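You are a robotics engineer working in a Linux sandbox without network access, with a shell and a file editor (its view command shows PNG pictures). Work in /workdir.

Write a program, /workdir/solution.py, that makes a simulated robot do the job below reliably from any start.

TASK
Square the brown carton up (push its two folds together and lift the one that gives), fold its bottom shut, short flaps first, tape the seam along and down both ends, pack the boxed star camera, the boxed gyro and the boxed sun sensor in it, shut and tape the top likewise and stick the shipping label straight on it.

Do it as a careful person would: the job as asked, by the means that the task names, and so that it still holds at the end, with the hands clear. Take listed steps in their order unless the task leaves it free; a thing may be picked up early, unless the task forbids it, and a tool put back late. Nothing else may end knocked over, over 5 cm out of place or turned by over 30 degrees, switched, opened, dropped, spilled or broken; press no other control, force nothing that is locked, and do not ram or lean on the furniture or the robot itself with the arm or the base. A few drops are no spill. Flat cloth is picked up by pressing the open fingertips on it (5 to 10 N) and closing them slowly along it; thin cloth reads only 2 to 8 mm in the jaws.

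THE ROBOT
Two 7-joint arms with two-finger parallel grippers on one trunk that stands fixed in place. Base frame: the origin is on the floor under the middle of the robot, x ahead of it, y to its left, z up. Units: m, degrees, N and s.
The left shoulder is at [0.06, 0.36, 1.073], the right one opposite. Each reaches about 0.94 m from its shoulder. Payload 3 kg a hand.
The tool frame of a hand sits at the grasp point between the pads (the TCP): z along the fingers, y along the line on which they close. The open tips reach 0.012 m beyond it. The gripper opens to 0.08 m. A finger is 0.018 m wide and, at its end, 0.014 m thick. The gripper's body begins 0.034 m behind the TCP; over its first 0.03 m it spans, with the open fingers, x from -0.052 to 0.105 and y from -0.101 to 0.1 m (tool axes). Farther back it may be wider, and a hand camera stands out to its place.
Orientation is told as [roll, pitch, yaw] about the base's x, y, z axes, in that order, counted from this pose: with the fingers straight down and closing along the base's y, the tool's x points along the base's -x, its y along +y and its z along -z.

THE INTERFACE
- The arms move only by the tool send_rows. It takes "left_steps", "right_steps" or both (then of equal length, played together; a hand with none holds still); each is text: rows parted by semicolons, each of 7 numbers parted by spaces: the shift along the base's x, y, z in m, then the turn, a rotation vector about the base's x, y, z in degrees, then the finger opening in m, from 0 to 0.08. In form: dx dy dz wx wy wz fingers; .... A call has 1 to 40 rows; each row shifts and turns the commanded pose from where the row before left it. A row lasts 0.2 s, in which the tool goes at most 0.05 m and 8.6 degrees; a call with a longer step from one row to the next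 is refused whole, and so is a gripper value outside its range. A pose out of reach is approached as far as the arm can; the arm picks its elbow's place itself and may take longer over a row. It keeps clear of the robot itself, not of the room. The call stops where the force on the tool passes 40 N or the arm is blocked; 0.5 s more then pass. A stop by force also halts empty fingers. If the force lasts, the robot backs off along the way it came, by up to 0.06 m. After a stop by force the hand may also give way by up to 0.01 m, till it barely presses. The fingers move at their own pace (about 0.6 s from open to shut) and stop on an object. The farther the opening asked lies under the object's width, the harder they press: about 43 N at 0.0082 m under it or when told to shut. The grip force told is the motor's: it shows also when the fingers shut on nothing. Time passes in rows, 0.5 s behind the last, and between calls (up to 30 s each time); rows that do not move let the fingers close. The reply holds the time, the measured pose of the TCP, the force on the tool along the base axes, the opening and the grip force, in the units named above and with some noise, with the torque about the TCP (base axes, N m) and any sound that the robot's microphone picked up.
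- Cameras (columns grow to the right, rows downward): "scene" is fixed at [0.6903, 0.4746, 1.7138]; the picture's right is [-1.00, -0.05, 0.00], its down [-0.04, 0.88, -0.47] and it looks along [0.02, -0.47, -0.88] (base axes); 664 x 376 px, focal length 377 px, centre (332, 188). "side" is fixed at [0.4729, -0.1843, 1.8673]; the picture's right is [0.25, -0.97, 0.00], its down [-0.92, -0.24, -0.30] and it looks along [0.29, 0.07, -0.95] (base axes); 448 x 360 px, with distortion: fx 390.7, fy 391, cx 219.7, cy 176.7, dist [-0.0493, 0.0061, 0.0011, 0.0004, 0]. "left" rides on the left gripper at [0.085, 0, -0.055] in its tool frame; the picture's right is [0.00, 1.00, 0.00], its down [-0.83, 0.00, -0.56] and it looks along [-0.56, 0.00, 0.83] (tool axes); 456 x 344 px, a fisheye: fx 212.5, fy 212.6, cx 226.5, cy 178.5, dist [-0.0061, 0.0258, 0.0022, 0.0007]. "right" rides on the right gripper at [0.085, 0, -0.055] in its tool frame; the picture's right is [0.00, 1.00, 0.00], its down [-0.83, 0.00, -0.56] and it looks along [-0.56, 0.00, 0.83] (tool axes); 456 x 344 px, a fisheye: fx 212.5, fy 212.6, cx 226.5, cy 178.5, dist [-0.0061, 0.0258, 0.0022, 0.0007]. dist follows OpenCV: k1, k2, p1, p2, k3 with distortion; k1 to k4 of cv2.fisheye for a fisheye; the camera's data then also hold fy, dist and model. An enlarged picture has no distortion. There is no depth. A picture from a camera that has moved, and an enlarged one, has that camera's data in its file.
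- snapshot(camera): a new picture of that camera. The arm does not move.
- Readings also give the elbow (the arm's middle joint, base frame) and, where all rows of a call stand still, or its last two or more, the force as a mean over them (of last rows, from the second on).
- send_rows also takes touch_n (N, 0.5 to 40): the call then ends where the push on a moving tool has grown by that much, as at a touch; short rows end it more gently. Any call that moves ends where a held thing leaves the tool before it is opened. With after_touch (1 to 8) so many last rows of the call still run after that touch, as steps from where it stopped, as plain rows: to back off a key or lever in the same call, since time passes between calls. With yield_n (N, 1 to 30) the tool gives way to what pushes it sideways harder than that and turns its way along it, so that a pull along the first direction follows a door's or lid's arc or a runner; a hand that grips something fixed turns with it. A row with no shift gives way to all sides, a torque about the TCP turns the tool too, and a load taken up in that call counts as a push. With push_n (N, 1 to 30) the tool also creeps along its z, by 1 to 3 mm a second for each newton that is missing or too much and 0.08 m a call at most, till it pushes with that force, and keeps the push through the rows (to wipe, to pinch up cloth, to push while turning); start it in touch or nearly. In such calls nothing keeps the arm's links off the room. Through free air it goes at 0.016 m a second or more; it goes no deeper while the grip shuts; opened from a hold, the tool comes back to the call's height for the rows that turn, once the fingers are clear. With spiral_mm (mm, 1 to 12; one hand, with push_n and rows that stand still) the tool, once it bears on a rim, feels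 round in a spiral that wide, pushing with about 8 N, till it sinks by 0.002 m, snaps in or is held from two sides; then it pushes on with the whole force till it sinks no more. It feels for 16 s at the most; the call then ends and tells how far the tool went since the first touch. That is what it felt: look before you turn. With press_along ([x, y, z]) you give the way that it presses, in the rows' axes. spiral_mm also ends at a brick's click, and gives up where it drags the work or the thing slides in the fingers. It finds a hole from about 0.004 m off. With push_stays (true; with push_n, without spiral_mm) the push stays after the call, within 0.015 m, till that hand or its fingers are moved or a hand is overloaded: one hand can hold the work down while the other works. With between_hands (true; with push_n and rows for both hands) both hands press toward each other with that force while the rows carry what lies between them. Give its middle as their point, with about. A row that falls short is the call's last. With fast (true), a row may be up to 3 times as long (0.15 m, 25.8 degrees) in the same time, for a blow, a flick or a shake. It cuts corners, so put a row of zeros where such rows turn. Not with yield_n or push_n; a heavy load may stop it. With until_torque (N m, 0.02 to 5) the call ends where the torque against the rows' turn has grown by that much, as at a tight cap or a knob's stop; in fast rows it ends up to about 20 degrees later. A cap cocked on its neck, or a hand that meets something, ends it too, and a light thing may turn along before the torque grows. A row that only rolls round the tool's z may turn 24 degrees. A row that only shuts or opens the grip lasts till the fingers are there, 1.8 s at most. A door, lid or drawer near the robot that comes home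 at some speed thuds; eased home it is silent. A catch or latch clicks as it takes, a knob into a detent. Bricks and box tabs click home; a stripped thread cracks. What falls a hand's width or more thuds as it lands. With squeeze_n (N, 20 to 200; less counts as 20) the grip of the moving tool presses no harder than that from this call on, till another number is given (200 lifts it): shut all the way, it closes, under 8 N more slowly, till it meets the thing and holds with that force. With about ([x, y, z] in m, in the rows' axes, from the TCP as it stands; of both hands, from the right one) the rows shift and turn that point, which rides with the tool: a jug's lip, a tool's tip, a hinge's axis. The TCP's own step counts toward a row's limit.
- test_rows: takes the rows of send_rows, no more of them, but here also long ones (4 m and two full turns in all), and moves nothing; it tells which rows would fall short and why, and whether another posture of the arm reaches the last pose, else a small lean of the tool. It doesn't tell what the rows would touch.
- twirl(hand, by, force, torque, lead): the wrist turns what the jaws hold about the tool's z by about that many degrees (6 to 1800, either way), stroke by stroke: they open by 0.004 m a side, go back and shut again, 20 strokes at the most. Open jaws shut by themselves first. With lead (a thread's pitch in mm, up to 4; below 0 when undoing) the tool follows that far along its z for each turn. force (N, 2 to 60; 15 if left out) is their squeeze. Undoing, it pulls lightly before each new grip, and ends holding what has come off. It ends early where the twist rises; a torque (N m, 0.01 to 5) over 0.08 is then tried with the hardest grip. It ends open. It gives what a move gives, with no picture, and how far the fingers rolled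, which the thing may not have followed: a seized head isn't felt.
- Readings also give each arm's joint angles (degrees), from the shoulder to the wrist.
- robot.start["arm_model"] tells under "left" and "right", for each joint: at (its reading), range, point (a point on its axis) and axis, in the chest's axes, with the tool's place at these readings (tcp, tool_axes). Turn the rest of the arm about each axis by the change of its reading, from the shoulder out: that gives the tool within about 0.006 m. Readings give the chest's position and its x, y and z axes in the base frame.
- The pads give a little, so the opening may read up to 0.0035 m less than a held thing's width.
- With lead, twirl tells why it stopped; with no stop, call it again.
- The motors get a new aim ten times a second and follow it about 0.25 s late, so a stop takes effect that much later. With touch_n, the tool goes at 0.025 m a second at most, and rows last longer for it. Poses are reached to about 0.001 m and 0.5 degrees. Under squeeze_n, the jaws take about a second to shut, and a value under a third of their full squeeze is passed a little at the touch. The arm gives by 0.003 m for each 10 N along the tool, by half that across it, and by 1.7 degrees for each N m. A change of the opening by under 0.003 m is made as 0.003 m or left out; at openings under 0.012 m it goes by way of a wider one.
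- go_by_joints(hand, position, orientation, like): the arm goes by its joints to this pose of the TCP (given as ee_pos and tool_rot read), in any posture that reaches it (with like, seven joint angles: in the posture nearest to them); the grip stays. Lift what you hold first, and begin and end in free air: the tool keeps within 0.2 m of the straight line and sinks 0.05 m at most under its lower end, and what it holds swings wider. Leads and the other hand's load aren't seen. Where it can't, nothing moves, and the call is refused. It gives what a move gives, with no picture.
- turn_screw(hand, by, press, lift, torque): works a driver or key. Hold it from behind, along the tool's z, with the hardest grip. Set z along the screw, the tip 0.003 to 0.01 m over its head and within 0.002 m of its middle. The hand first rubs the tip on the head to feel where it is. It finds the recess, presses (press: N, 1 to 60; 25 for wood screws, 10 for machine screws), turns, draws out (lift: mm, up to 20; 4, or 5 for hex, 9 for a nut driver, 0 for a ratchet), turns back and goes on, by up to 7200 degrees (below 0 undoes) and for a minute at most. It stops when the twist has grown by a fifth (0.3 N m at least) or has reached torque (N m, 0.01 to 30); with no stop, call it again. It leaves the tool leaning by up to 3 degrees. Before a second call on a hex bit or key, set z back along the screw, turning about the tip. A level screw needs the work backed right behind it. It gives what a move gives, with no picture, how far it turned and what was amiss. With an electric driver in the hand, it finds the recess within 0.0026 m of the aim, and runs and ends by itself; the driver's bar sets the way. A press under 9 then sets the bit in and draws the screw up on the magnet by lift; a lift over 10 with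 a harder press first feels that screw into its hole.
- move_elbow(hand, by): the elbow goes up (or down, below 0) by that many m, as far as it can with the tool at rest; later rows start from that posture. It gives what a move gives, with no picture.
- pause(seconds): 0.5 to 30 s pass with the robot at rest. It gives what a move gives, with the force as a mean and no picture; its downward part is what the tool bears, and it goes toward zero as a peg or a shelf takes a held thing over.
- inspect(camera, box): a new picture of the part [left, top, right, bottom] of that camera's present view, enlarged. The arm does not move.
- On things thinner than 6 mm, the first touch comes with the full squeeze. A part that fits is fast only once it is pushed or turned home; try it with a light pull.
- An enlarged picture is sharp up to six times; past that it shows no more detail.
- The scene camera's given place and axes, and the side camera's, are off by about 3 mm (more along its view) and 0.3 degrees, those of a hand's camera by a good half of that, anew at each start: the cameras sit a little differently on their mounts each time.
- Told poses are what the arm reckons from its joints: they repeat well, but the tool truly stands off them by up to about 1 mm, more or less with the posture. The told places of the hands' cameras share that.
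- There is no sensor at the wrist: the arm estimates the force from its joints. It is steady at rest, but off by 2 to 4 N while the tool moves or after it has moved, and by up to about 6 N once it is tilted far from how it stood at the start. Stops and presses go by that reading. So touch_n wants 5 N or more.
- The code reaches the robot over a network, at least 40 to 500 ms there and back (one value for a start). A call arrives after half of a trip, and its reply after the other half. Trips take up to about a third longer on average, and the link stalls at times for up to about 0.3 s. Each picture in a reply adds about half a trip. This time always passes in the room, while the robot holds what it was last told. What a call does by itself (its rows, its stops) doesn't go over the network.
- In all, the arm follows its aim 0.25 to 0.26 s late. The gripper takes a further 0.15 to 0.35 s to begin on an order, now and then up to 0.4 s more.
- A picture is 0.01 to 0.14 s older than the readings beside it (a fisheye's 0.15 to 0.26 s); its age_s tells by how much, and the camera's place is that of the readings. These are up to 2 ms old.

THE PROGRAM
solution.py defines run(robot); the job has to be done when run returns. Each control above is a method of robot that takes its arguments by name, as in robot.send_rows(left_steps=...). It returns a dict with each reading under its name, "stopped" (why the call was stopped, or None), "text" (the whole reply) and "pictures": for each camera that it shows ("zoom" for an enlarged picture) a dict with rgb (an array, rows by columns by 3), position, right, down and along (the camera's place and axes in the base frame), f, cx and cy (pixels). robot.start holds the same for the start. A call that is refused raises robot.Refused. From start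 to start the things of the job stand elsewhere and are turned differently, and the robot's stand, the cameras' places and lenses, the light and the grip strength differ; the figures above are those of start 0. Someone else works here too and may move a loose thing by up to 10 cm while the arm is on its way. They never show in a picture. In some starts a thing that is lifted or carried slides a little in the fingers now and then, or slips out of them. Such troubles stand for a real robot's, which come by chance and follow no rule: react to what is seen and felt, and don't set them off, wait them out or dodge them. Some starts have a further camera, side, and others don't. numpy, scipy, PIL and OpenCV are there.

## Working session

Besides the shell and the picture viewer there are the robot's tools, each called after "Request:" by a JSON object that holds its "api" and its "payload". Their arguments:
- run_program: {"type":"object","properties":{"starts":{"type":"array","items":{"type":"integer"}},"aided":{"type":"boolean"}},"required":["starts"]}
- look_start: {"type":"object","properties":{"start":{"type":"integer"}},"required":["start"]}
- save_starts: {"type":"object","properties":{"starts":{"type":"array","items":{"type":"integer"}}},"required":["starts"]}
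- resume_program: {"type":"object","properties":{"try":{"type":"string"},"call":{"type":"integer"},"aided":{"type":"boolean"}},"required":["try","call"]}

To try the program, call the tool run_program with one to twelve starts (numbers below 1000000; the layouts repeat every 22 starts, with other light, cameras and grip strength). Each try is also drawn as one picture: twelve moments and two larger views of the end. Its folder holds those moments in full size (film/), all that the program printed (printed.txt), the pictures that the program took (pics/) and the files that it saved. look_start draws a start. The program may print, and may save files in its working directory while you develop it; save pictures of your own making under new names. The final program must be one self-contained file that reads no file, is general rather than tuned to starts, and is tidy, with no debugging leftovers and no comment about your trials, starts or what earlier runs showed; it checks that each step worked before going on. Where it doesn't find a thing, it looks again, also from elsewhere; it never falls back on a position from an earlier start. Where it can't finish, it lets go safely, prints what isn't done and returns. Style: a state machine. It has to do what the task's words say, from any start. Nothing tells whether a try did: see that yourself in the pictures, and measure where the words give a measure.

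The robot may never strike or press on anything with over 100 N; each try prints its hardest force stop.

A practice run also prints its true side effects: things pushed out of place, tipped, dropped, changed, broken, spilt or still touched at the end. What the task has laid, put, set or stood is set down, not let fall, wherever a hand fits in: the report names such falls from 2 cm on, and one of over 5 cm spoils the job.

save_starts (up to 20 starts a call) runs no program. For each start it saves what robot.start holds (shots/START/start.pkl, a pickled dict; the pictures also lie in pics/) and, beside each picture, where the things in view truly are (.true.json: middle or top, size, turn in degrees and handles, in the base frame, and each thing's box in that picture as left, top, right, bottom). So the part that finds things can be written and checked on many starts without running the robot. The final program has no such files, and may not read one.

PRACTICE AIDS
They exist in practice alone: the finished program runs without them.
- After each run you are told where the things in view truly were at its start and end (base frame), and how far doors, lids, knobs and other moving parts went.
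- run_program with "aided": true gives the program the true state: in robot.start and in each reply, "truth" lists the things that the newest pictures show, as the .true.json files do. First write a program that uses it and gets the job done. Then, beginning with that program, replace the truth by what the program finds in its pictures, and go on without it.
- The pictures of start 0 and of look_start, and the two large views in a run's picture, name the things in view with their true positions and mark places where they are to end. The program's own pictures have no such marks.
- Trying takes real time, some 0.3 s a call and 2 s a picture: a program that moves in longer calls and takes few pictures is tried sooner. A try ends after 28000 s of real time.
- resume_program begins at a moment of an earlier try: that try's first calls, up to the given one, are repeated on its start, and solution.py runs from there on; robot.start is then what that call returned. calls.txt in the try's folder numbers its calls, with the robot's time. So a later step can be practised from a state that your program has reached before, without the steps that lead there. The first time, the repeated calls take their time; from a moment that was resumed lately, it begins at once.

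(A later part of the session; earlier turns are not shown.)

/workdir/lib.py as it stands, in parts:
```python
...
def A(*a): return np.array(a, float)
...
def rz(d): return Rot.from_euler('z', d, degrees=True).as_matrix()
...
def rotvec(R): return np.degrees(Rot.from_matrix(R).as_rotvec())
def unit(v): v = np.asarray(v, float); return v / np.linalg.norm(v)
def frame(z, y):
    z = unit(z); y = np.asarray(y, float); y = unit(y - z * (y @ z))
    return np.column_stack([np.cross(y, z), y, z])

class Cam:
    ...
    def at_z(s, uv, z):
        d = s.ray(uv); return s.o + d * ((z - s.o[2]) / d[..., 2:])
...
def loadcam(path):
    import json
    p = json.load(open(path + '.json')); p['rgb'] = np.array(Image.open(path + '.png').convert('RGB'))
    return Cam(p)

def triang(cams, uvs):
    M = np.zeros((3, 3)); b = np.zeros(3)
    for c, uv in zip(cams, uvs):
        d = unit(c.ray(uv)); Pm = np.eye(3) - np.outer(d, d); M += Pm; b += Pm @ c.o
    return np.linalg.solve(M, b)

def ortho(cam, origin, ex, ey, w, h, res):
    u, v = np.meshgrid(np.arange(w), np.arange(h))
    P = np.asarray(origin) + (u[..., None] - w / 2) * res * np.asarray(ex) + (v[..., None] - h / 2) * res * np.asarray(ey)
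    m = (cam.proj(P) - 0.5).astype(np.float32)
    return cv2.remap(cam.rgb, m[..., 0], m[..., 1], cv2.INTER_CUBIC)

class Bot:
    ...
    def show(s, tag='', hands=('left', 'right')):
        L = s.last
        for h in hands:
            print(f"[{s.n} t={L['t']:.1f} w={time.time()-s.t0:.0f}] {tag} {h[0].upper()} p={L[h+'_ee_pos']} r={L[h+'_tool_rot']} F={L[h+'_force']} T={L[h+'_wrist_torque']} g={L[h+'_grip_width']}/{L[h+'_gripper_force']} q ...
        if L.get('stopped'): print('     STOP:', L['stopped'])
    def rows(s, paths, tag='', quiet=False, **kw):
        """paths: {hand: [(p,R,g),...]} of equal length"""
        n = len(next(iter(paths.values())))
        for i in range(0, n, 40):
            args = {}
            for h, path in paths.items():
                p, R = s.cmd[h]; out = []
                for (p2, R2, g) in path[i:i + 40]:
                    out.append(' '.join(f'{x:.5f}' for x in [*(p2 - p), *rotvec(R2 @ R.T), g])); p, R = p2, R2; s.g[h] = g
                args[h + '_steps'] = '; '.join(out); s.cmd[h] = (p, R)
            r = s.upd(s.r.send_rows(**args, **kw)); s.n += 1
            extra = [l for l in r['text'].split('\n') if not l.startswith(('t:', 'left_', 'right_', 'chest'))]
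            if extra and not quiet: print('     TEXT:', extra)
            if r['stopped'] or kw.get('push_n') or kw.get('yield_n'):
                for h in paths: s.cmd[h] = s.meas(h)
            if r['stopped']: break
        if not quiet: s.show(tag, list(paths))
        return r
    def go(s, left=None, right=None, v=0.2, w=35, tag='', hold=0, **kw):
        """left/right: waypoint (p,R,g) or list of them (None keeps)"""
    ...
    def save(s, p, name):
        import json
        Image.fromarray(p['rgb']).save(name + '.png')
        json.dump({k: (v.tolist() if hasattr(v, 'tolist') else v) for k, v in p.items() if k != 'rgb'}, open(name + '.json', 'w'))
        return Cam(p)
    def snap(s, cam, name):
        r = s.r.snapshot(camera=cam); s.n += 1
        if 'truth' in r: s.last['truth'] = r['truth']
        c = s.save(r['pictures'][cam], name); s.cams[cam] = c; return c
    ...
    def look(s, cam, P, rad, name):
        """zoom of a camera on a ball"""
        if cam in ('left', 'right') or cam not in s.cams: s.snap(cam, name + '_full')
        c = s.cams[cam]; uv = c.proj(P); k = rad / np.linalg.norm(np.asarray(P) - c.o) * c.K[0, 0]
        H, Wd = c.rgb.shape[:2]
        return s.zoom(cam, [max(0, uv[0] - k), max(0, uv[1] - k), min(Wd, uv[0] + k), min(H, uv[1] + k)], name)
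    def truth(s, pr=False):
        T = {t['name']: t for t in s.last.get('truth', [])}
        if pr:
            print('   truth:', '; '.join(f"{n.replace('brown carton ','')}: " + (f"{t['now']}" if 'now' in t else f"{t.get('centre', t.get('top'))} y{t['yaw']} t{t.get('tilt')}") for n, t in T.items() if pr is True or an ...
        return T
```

View /workdir/v/a.png

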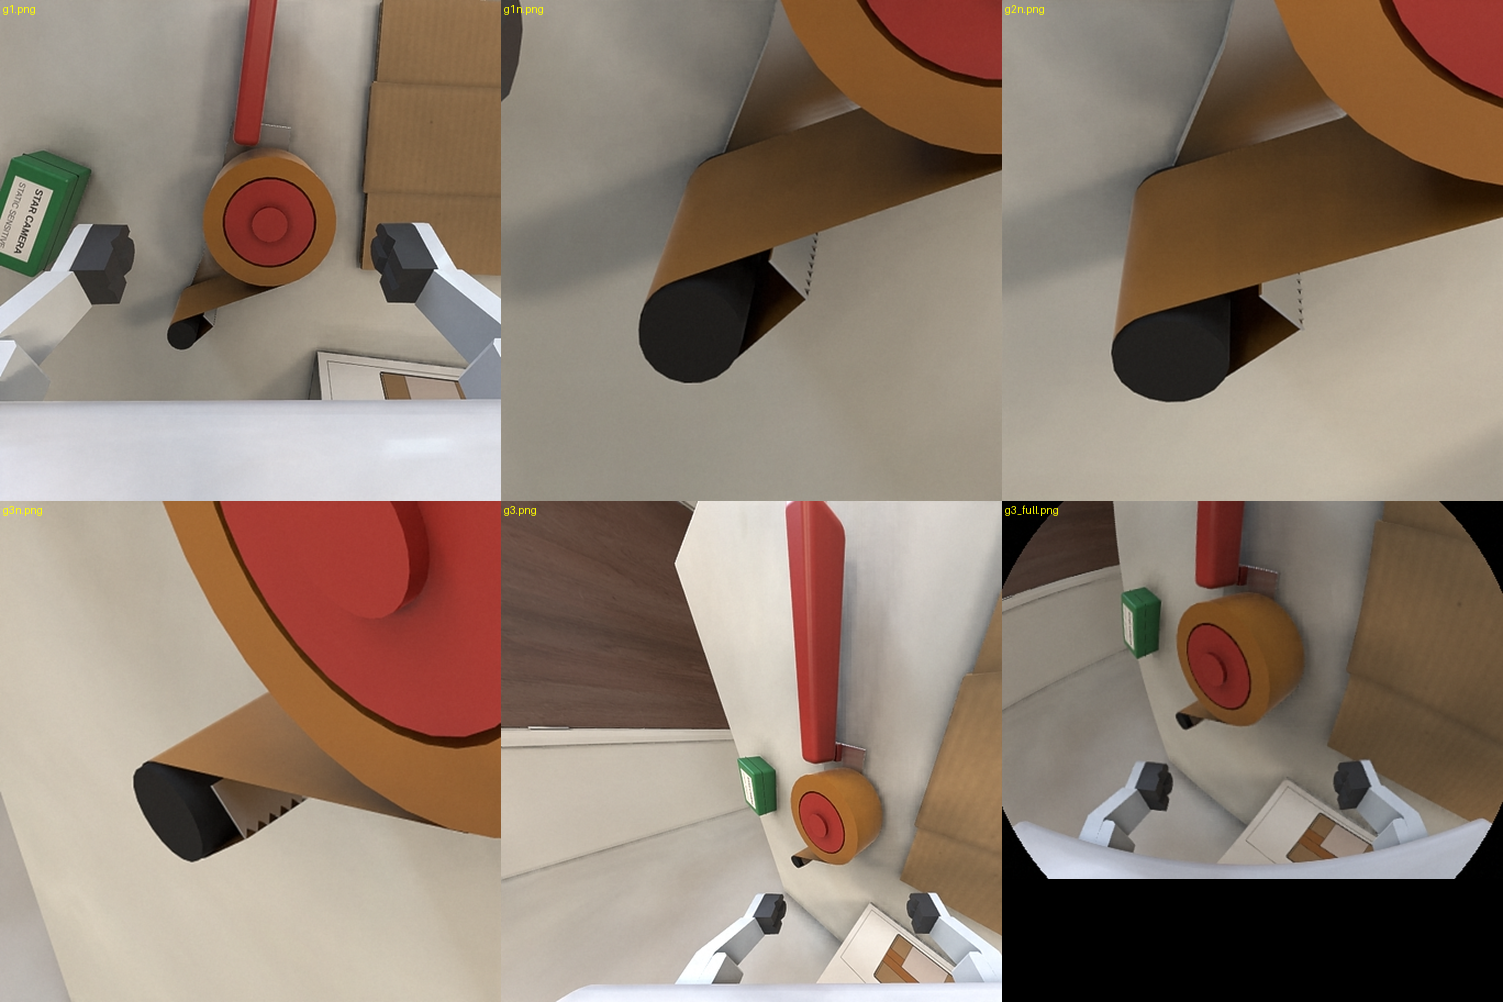

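View /workdir/runs/005_start0/film.png

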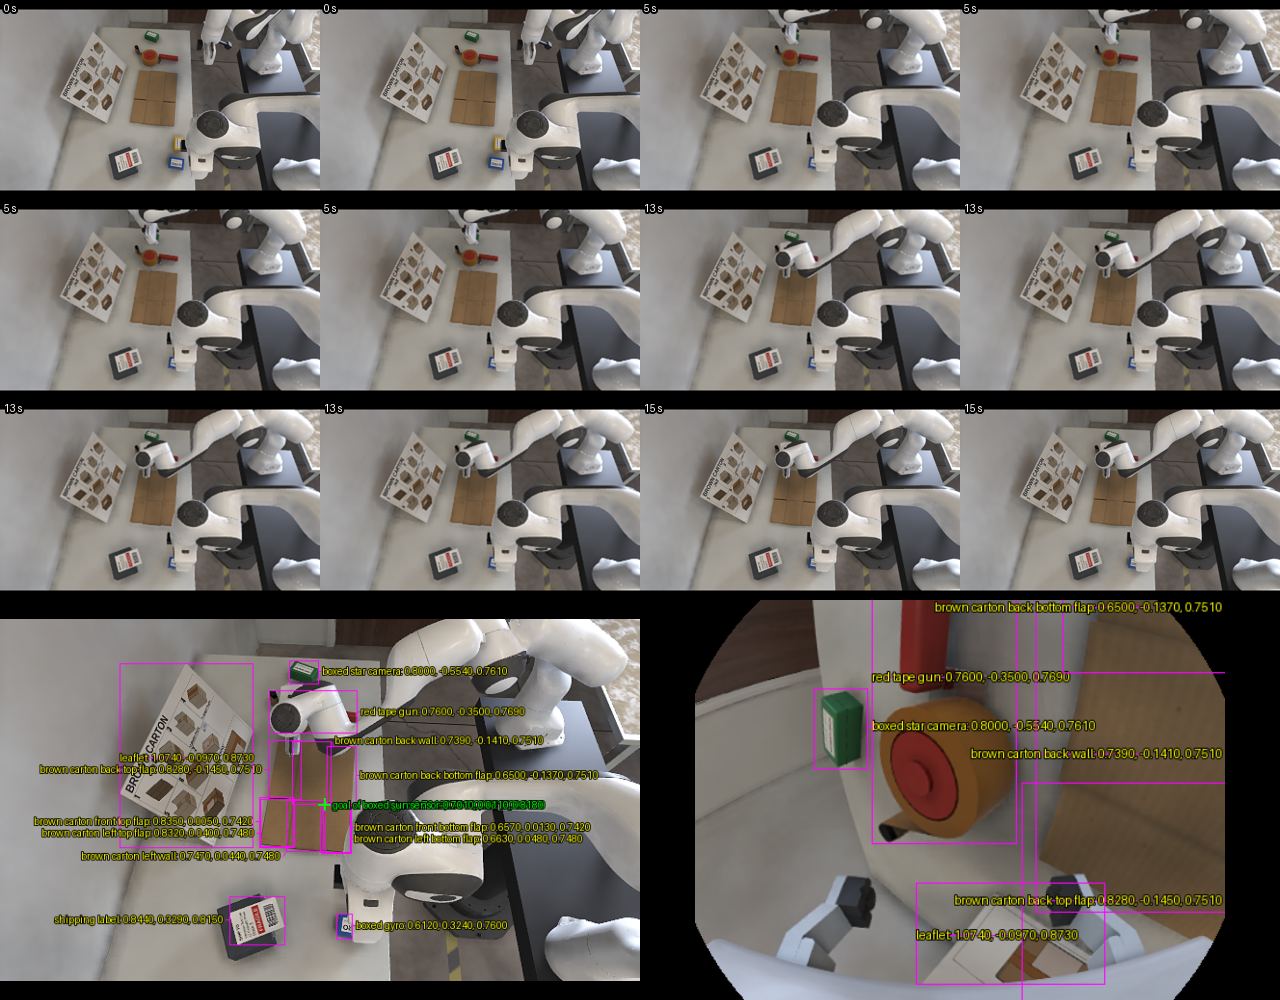

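```bash
cd /workdir; cat > t1.py <<'E'
from lib import *
from PIL import ImageDraw
R='runs/005_start0/'
def grid(im,res,step=0.02,w0=0,h0=0):
    im=Image.fromarray(im); d=ImageDraw.Draw(im); W,H=im.size
    for k in range(-20,21):
        x=W/2+k*step/res; y=H/2+k*step/res
        d.line([(x,0),(x,H)],fill=(0,255,255),width=1); d.text((x+2,2),f'{k*step*1000+w0:.0f}',fill=(255,255,0))
        d.line([(0,y),(W,y)],fill=(0,255,255),width=1); d.text((2,y+2),f'{-k*step*1000+h0:.0f}',fill=(255,255,0))
    return im
if __name__=='__main__':
    M=rz(-6.8); C=A(0.76,-0.35,0)
    out=Image.new('RGB',(1400,1200))
    c=loadcam(R+'g1')
    out.paste(grid(ortho(c,C+A(0,0,0.793),M[:,0],-M[:,1],1400,600,0.00025),0.00025),(0,0))
    c=loadcam('runs/004_start0/gun')
    out.paste(grid(ortho(c,C+A(0,0,0.793),M[:,0],-M[:,1],1400,600,0.00025),0.00025),(0,600))
    out.save('v/a.png')
    cs=[loadcam(R+n) for n in ('g1n','g2n','g3n')]
    s=1.1
    def P(*uvs): 
        p=triang(cs,[(A(*u)-o)/s for u,o in zip(uvs,[A(501,0),A(1002,0),A(0,501)])]); return p,(p-C)@M
    print('roller',P((689,333),(1171,357),(167,812)))
    print('tip',P((806,298),(1301,328),(246,838)))
    print('blade root',P((769,261),(1259,293),(211,790)))
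E
python3 t1.py
```

```text
Traceback (most recent call last):
  File "/workdir/t1.py", line 16, in <module>
    c=loadcam('runs/004_start0/gun')
  File "/workdir/lib.py", line 51, in loadcam
    p = json.load(open(path + '.json')); p['rgb'] = np.array(Image.open(path + '.png').convert('RGB'))
                  ~~~~^^^^^^^^^^^^^^^^
FileNotFoundError: [Errno 2] No such file or directory: 'runs/004_start0/gun.json'
```

View /workdir/v/a.png

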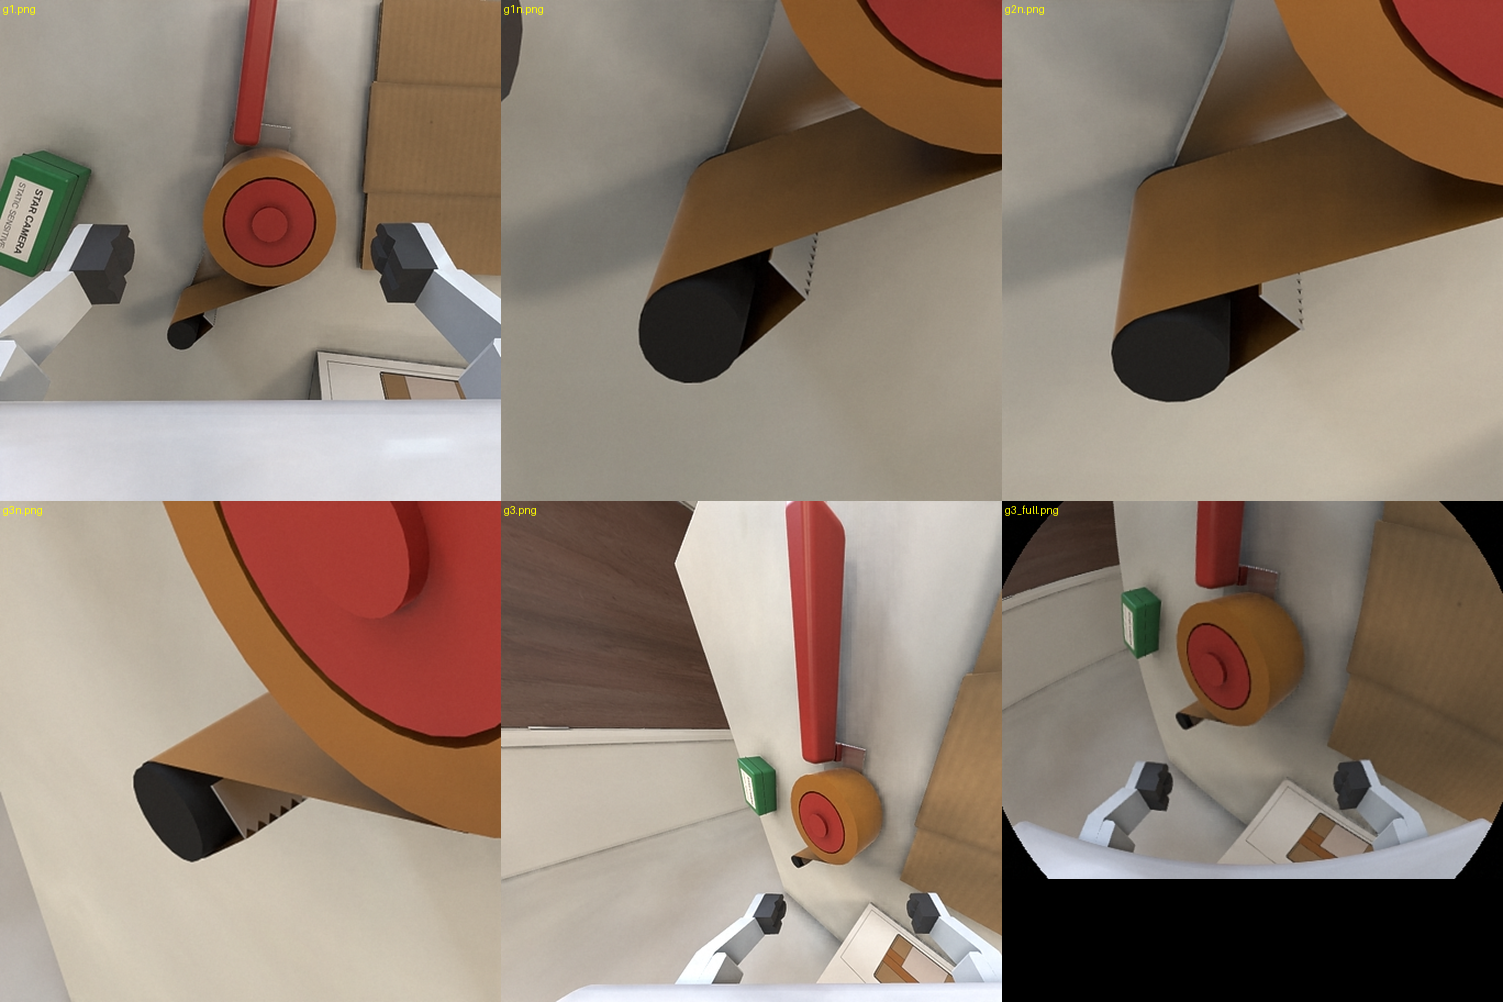

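```bash
cd /workdir; ls runs/004_start0/pics | tr '\n' ' '; sed -i "s#runs/004_start0/gun'#runs/004_start0/pics/006_zoom'#" t1.py; python3 t1.py
```

```text
000_left.json 000_left.png 000_right.json 000_right.png 000_scene.json 000_scene.png 000_side.json 000_side.png 001_zoom.json 001_zoom.png 002_zoom.json 002_zoom.png 003_zoom.json 003_zoom.png 004_zoom.json 004_zoom.png 005_zoom.json 005_zoom.png 006_zoom.json 006_zoom.png 007_zoom.json 007_zoom.png 008_zoom.json 008_zoom.png 009_zoom.json 009_zoom.png roller (array([ 0.8965, -0.4167,  0.7968]), array([ 0.1434, -0.0501,  0.7968]))
tip (array([ 0.8893, -0.3899,  0.7953]), array([ 0.1331, -0.0243,  0.7953]))
blade root (array([ 0.88  , -0.3983,  0.7957]), array([ 0.1249, -0.0338,  0.7957]))
```

View /workdir/v/a.png

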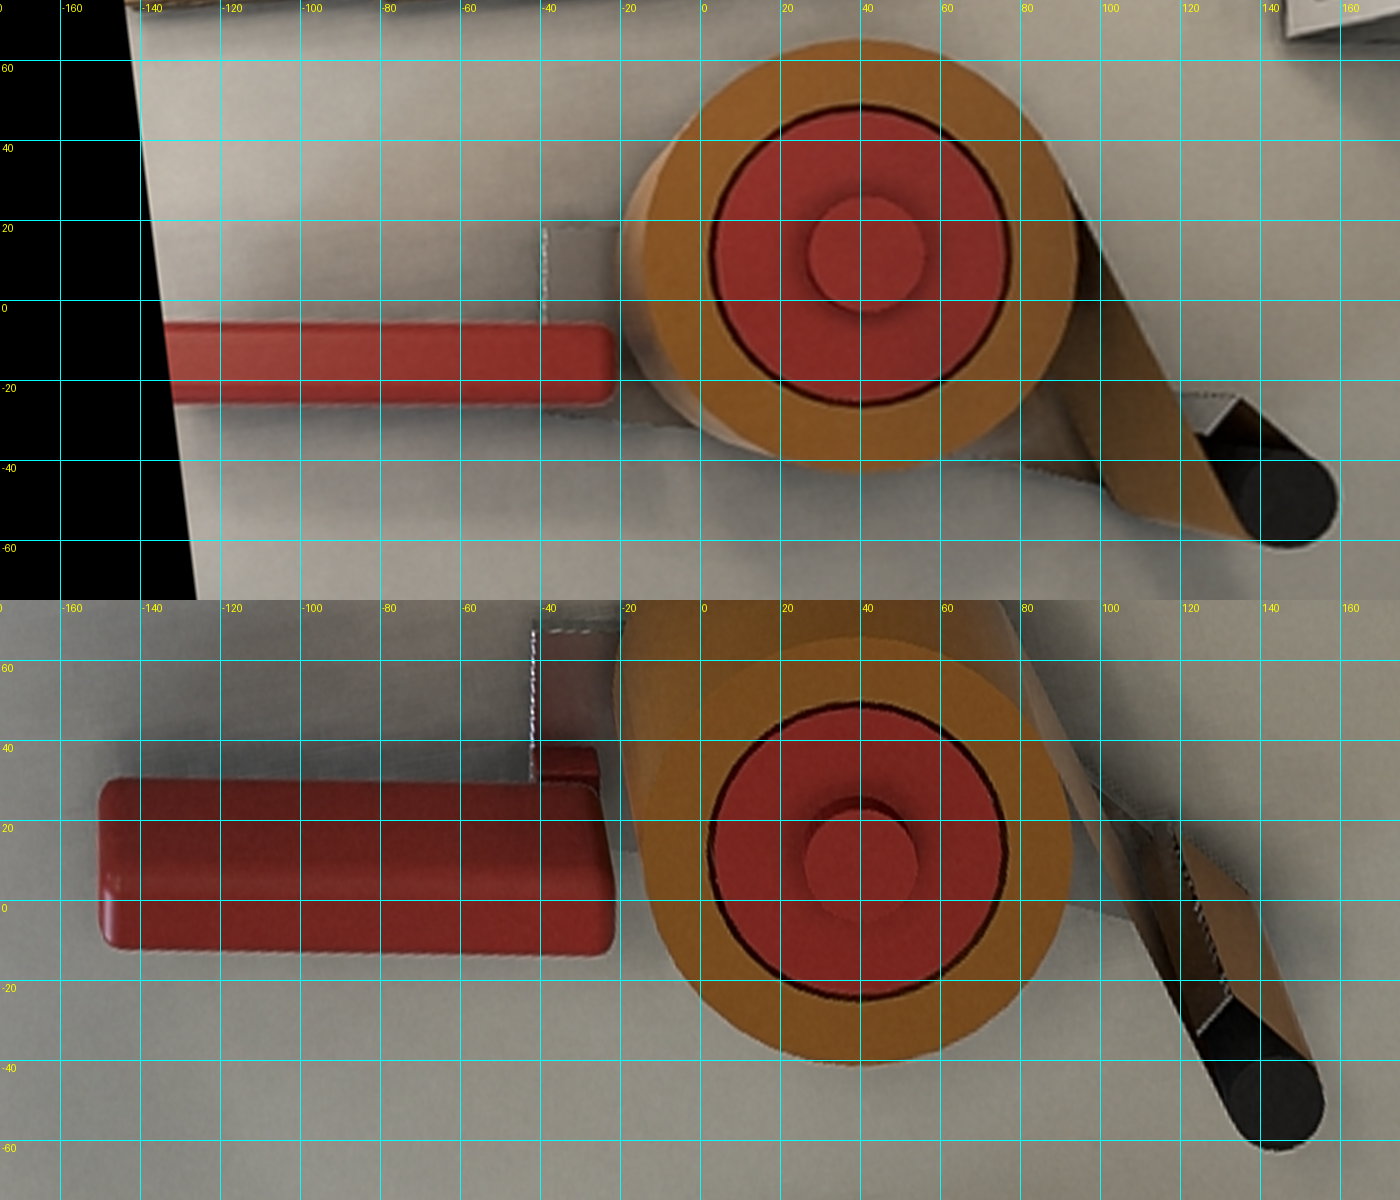

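```bash
cd /workdir; cat >> lib.py <<'E'

def quiet_run(fn):
    """send prints to log.txt in the try's folder"""
    def run(robot):
        import sys, traceback
        so = sys.stdout; sys.stdout = open('log.txt', 'w')
        try: fn(robot)
        except Exception:
            traceback.print_exc(file=sys.stdout); so.write(traceback.format_exc()[-600:])
        finally: sys.stdout.close(); sys.stdout = so
    return run
E
sed -i "s/if not l.startswith(('t:', 'left_', 'right_', 'chest'))/if not l.startswith(('t:', 'left_', 'right_', 'chest', 'left joints allow', 'right joints allow'))/" lib.py
cat > solution.py <<'E'
import sys; sys.path.insert(0,'/workdir')
from lib import *
@quiet_run
def run(robot):
    b = Bot(robot)
    # left hand horizontal pointing -y, seen from above
    P=A(0.62,0.05,1.10)
    b.go(right=(A(0.45,-0.5,1.05),None,None), left=(P, frame([0,-1,0],[0,0,-1]), 0.08))
    b.look('side', P+A(0,0.08,0), 0.17, 'h1')
    b.go(left=(P, frame([0,-1,0],[1,0,0]), 0.08))
    b.look('side', P+A(0,0.08,0), 0.17, 'h2')
    b.look('side', P+A(0,0.02,0), 0.07, 'h3')
    b.go(left=(None,None, 0.0),hold=5)
    b.look('side', P+A(0,0.02,0), 0.07, 'h4')
    b.snap('side','s'); b.snap('scene','sc')
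E
```

```text
(no output)
```

Request:
{"api": "run_program", "payload": {"starts": [0]}}

```text
start 0: the program ran to its end; ended at 14 s after 9 calls; force stops 0; side effects: none; picture: runs/006_start0/film.png
truly, at the start (base frame, m): brown carton middle [0.746, 0.009, 0.742], turned -93.0 degrees; boxed star camera middle [0.8, -0.554, 0.761], turned -23.0 degrees; brown carton inside top [0.701, 0.011, 0.818], turned -93.0 degrees; boxed gyro middle [0.612, 0.324, 0.76], turned -6.0 degrees; boxed sun sensor middle [0.602, 0.224, 0.756], turned -90.0 degrees; shipping label middle [0.844, 0.329, 0.815], turned -66.0 degrees; brown carton back bottom flap middle [0.65, -0.137, 0.751], turned to 0.0 degrees (shut 90.0, open 0.0); brown carton back wall middle [0.739, -0.141, 0.751], turned to 178.0 degrees (shut 90.0, open 0.0); brown carton front bottom flap middle [0.657, 0.013, 0.742], turned to 0.0 degrees (shut 90.0, open 0.0); brown carton left bottom flap middle [0.663, 0.048, 0.748], turned to 0.0 degrees (shut 90.0, open 0.0); label feeder middle [0.868, 0.339, 0.777], turned -66.0 degrees; red tape gun middle [0.76, -0.35, 0.769], turned -7.0 degrees; brown carton left wall middle [0.747, 0.044, 0.748], turned to 2.0 degrees (shut 90.0, open 0.0); brown carton back top flap middle [0.828, -0.145, 0.751], turned to 0.0 degrees (shut 90.0, open 0.0)
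truly, at the end (base frame, m): brown carton middle [0.746, 0.009, 0.742], turned -93.0 degrees; boxed star camera middle [0.8, -0.554, 0.761], turned -23.0 degrees; brown carton inside top [0.701, 0.011, 0.818], turned -93.0 degrees; boxed gyro middle [0.612, 0.324, 0.76], turned -6.0 degrees; boxed sun sensor middle [0.602, 0.224, 0.756], turned -90.0 degrees; shipping label middle [0.844, 0.329, 0.815], turned -66.0 degrees; brown carton left bottom flap middle [0.663, 0.048, 0.748], turned to 0.0 degrees (shut 90.0, open 0.0); brown carton front bottom flap middle [0.657, 0.013, 0.742], turned to 0.0 degrees (shut 90.0, open 0.0); brown carton left wall middle [0.747, 0.044, 0.748], turned to 2.0 degrees (shut 90.0, open 0.0); brown carton back bottom flap middle [0.65, -0.137, 0.751], turned to 0.0 degrees (shut 90.0, open 0.0); brown carton left top flap middle [0.832, 0.04, 0.748], turned to 0.0 degrees (shut 90.0, open 0.0); brown carton back wall middle [0.739, -0.141, 0.751], turned to 178.0 degrees (shut 90.0, open 0.0); brown carton front top flap middle [0.835, 0.005, 0.742], turned to 0.0 degrees (shut 90.0, open 0.0)
truly, parts that move: brown carton back bottom flap turns from 90 (shut) to 0 (open) degrees: 0 at the start, 0 to 0 on the way, 0 at the end; brown carton back wall turns from 90 (shut) to 0 (open) degrees: 178 at the start, 178 to 178 on the way, 178 at the end; brown carton front bottom flap turns from 90 (shut) to 0 (open) degrees: 0 at the start, 0 to 0 on the way, 0 at the end; brown carton left bottom flap turns from 90 (shut) to 0 (open) degrees: 0 at the start, 0 to 0 on the way, 0 at the end; brown carton left wall turns from 90 (shut) to 0 (open) degrees: 2 at the start, 2 to 2 on the way, 2 at the end; brown carton back top flap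 turns from 90 (shut) to 0 (open) degrees: 0 at the start, 0 to 0 on the way, 0 at the end; brown carton left top flap turns from 90 (shut) to 0 (open) degrees: 0 at the start, 0 to 0 on the way, 0 at the end; brown carton front top flap turns from 90 (shut) to 0 (open) degrees: 0 at the start, 0 to 0 on the way, 0 at the end
```

```bash
cd /workdir; R=$(ls -d runs/* | tail -1); cat $R/log.txt; cat > t2.py <<E
from t1 import *
R='$R/'
P=A(0.62,0.05,1.10)
out=Image.new('RGB',(1400,1400))
for i,(n,res,off) in enumerate((('h1',0.0005,0.08),('h2',0.0005,0.08),('h3',0.0002,0.02),('h4',0.0002,0.02))):
    c=loadcam(R+n)
    out.paste(grid(ortho(c,P+A(0,off,0),A(1,0,0),A(0,-1,0),700,700,res),res,0.02,0,off*1000),((i%2)*700,(i//2)*700))
out.save('v/a.png')
c=loadcam('shots/0/pics/000_scene') if 0 else Cam(pickle.load(open('shots/0/start.pkl','rb'))['pictures']['scene'])
print(c.at_z([[393,44],[404,370],[204,37],[105,370]],0.74))
E
python3 t2.py
```

```text
[1 t=4.0 w=3]  L p=[0.6198, 0.0495, 1.0993] r=[-89.8, -0.2, 0.2] F=[-1.1, -0.6, 2.9] T=[-0.02, 0.17, 0.2] g=0.08/0.0 q=[5, 16, 8, 116, 97, 79, -43]
[1 t=4.0 w=3]  R p=[0.4509, -0.4995, 1.0505] r=[0.0, 0.0, 0.0] F=[-1.1, 2.0, -1.6] T=[-0.21, -0.06, -0.01] g=0.08/0.1 q=[0, -23, -19, 144, -9, 58, -13]
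[3 t=8.6 w=7]  L p=[0.6198, 0.0505, 1.0992] r=[70.6, -90.0, -160.5] F=[-1.6, -2.1, 3.8] T=[0.34, 0.16, 0.26] g=0.08/0.1 q=[5, 16, 7, 116, 97, 80, -133]
[6 t=12.3 w=11]  L p=[0.6199, 0.0504, 1.0992] r=[68.7, -90.0, -158.6] F=[-1.5, -2.1, 3.8] T=[0.33, 0.16, 0.24] g=0.0/32.9 q=[5, 16, 7, 116, 97, 80, -133]
[[ 0.5236 -0.6504  0.74  ]
 [ 0.5249  0.4284  0.74  ]
 [ 1.2234 -0.6518  0.74  ]
 [ 1.2197  0.4638  0.74  ]]
```

View /workdir/v/a.png

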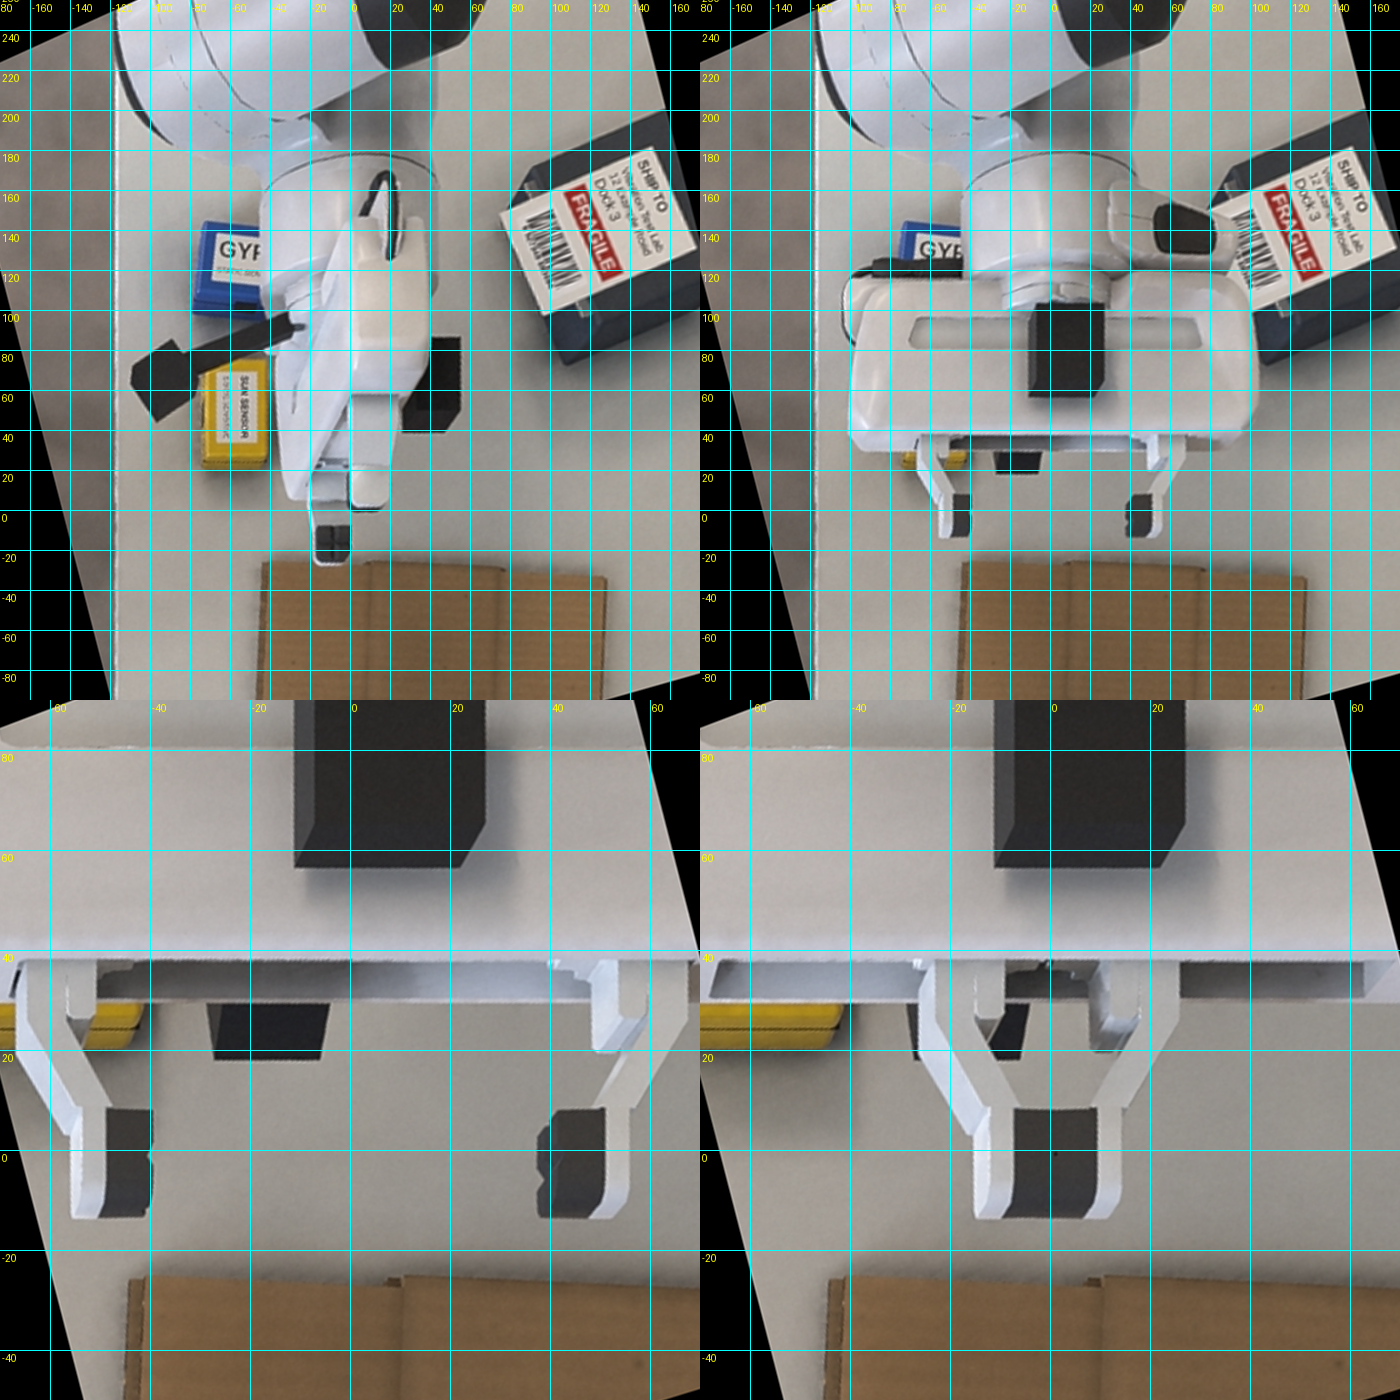

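```bash
cd /workdir; cat > t3.py <<'E'
from lib import *
from PIL import ImageDraw
res=0.004; W,H=350,200
out=Image.new('RGB',(W*4,H*6))
for s in range(22):
    d=pickle.load(open(f'shots/{s}/start.pkl','rb'))
    c=Cam(d['pictures']['scene'])
    im=Image.fromarray(ortho(c,A(0.85,0,0.745),A(0,-1,0),A(-1,0,0),W,H,res)); dr=ImageDraw.Draw(im)
    for y in (-0.4,-0.2,0,0.2,0.4): dr.line([(W/2-y/res,0),(W/2-y/res,H)],fill=(0,200,200))
    for x in (0.6,0.8,1.0): dr.line([(0,H/2-(x-0.85)/res),(W,H/2-(x-0.85)/res)],fill=(0,200,200))
    dr.text((3,3),str(s),fill=(255,255,0))
    out.paste(im,((s%4)*W,(s//4)*H))
out.save('v/a.png')
E
python3 t3.py
```

```text
(no output)
```

View /workdir/v/a.png

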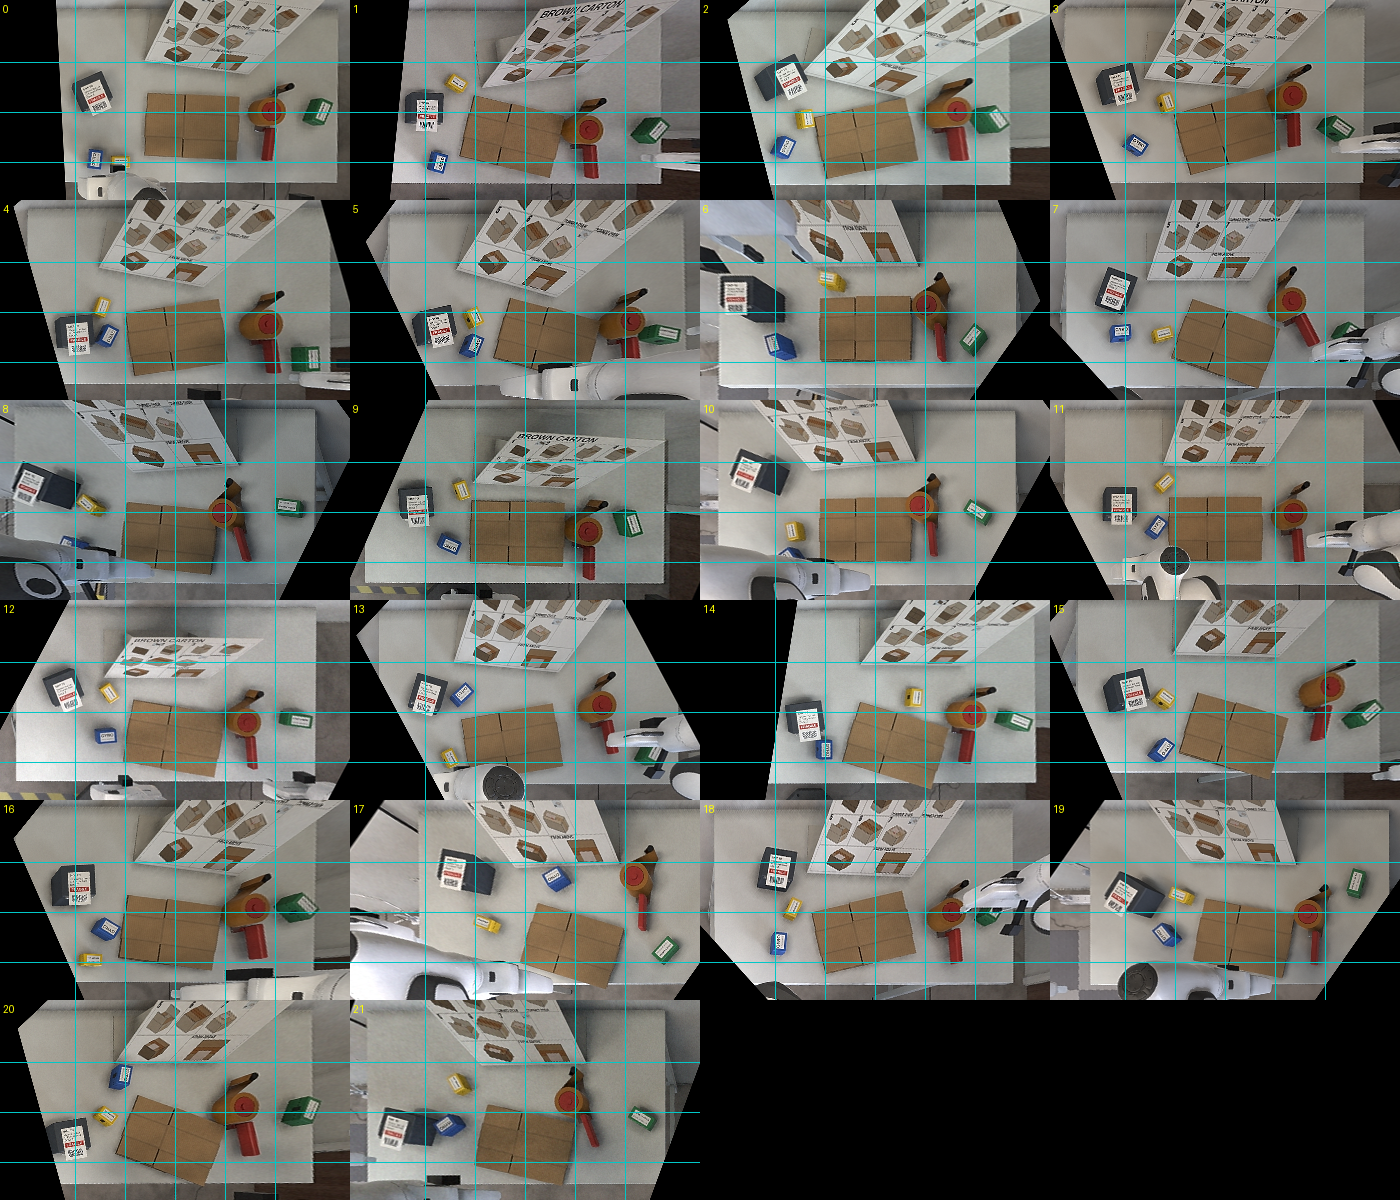

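```bash
cd /workdir; cat > kin.py <<'E'
from lib import *
_d = pickle.load(open('/workdir/shots/0/start.pkl','rb'))
CH = A(0,0,1.0732)
def _rod(a,t):
    K=np.array([[0,-a[2],a[1]],[a[2],0,-a[0]],[-a[1],a[0],0]]); return np.eye(3)+np.sin(t)*K+(1-np.cos(t))*K@K
class Arm:
    def __init__(s,h):
        m=_d['arm_model'][h]; s.h=h; s.at=np.array(m['at']); s.rng=np.array(m['range']); s.pt=np.array(m['point'])+CH
        s.ax=np.array([unit(a) for a in m['axis']]); s.tcp=np.array(m['tcp'])+CH
        u,_,vt=np.linalg.svd(np.array(m['tool_axes']).T); s.Rt=u@vt
    def fk(s,q,full=False):
        R=np.eye(3); t=np.zeros(3); P=[];X=[]
        for i in range(7):
            P.append(R@s.pt[i]+t); X.append(R@s.ax[i])
            Ri=_rod(s.ax[i],np.radians(q[i]-s.at[i])); t=t+R@(s.pt[i]-Ri@s.pt[i]); R=R@Ri
        p=R@s.tcp+t
        if full: return p,R@s.Rt,np.array(P),np.array(X)
        return p,R@s.Rt
    def ik(s,p,R,q0,it=60,null=0.0):
        q=np.array(q0,float); mid=s.rng.mean(1); half=(s.rng[:,1]-s.rng[:,0])/2
        for k in range(it):
            pp,RR,P,X=s.fk(q,True)
            e=np.r_[p-pp,0.3*Rot.from_matrix(R@RR.T).as_rotvec()]
            J=np.vstack([np.cross(X,pp-P).T,0.3*X.T])
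            if np.linalg.norm(e)<1e-4 and (null==0 or k>it//2): break
            u=(q-mid)/half; w=np.clip(1-np.abs(u)**12,0.02,1)
            Ji=(w[:,None]*J.T)@np.linalg.inv(J@(w[:,None]*J.T)+2e-4*np.eye(6))
            dq=Ji@e
            if null and k<it*0.7: dq+=(np.eye(7)-Ji@J)@(-null*u**5)
            dq*=min(1,0.3/(np.abs(dq).max()+1e-9))
            q=np.clip(q+np.degrees(dq),s.rng[:,0],s.rng[:,1])
        pp,RR=s.fk(q)
        return q,np.linalg.norm(p-pp),np.linalg.norm(rotvec(R@RR.T))
    def margin(s,q): return np.minimum(q-s.rng[:,0],s.rng[:,1]-q).min()
    def track(s,wps,q0,null=0.3,pr=True):
        q=np.array(q0,float); p,R=s.fk(q); out=[]
        for (p2,R2,*_) in wps:
            rv=Rot.from_matrix(R2@R.T).as_rotvec(); n=max(1,int(np.linalg.norm(p2-p)/0.04),int(np.linalg.norm(rv)/0.15))
            for i in range(1,n+1):
                q,ep,er=s.ik(p+(p2-p)*i/n,Rot.from_rotvec(rv*i/n).as_matrix()@R,q,it=14,null=null)
            q,ep,er=s.ik(p2,R2,q)
            p,R=p2,R2; out.append((q,ep,er))
            if pr: print(s.h,p2,np.round(q).astype(int),f'err {ep*1000:.0f}mm {er:.0f}deg margin {s.margin(q):.0f} elbow',s.fk(q,True)[2][3].round(2))
        return out
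    def sols(s,p,R,n=30,seed=0):
        g=np.random.default_rng(seed); out=[]
        for k in range(n):
            q0=g.uniform(s.rng[:,0]*0.7,s.rng[:,1]*0.8); q0[1]=abs(q0[1])*0.7;q0[0]*=0.5;q0[2]*=0.6
            q,ep,er=s.ik(p,R,q0,it=80,null=0.5)
            if ep<1e-3 and er<0.5 and all(np.abs(q-o).max()>20 for o in out): out.append(q)
        return sorted(out,key=lambda q:-s.margin(q))
L=Arm('left'); Rr=Arm('right'); ARM={'left':L,'right':Rr}
if __name__=='__main__':
    print(L.fk([5,16,8,116,97,79,-43])); print(Rr.fk([28,61,-18,60,-23,73,26]))
E
python3 kin.py
cat > solution.py <<'E'
import sys; sys.path.insert(0,'/workdir')
from lib import *
@quiet_run
def run(robot):
    b = Bot(robot)
    M=rz(-2.6); c=A(0.746,0.009,0.74); a=M[:,0]; l=M[:,1]; up=A(0,0,1)
    # left: fingers point down and to the right, camera on the upper side (over the carton?)
    zl=unit(-l*np.sin(np.radians(35))-up*np.cos(np.radians(35)))
    RL=frame(zl,a)   # x = y cross z
    print('left x',RL[:,0])
    RR=frame(-up,-a); print('right x',RR[:,0])
    pl=c+l*0.135+up*0.018
    pr=c-l*0.28+up*0.0135
    b.go(left=(pl+up*0.1,RL,0.04),right=(pr+up*0.1,RR,0.04))
    b.go(left=(pl,RL,0.04),right=(pr,RR,0.04),v=0.1)
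    b.look('scene',c-l*0.07,0.25,'s0')
    b.go(left=(pl-l*0.01,RL,0.04),v=0.02)
    b.go(right=(pr+l*0.04,RR,0.04),v=0.02,touch_n=7); b.show()
    b.look('scene',c-l*0.07,0.25,'s1'); b.truth(('wall','carton'))
    p0=b.cmd['right'][0]
    def arc(t): t=np.radians(t); return p0+l*0.15*(np.cos(np.radians(2))-np.cos(t))+up*0.15*(np.sin(t)-np.sin(np.radians(2)))
    t0=2
    for t in (15,30,50,70,90):
        b.go(right=[(arc(x),RR,0.04) for x in np.linspace(t0,t,6)[1:]],v=0.05,hold=2); t0=t; b.show('',['left'])
        b.look('scene',c-l*0.07+up*0.07,0.25,f's{t}'); b.truth(('wall',))
E
```

```text
(array([0.6202, 0.0451, 1.0999]), array([[-1.    ,  0.0041,  0.0023],
       [-0.0023,  0.0009, -1.    ],
       [-0.0041, -1.    , -0.0008]]))
(array([ 0.7977, -0.2427,  0.8598]), array([[-0.9997, -0.0049,  0.0243],
       [-0.0192,  0.7746, -0.6322],
       [-0.0157, -0.6325, -0.7744]]))
```

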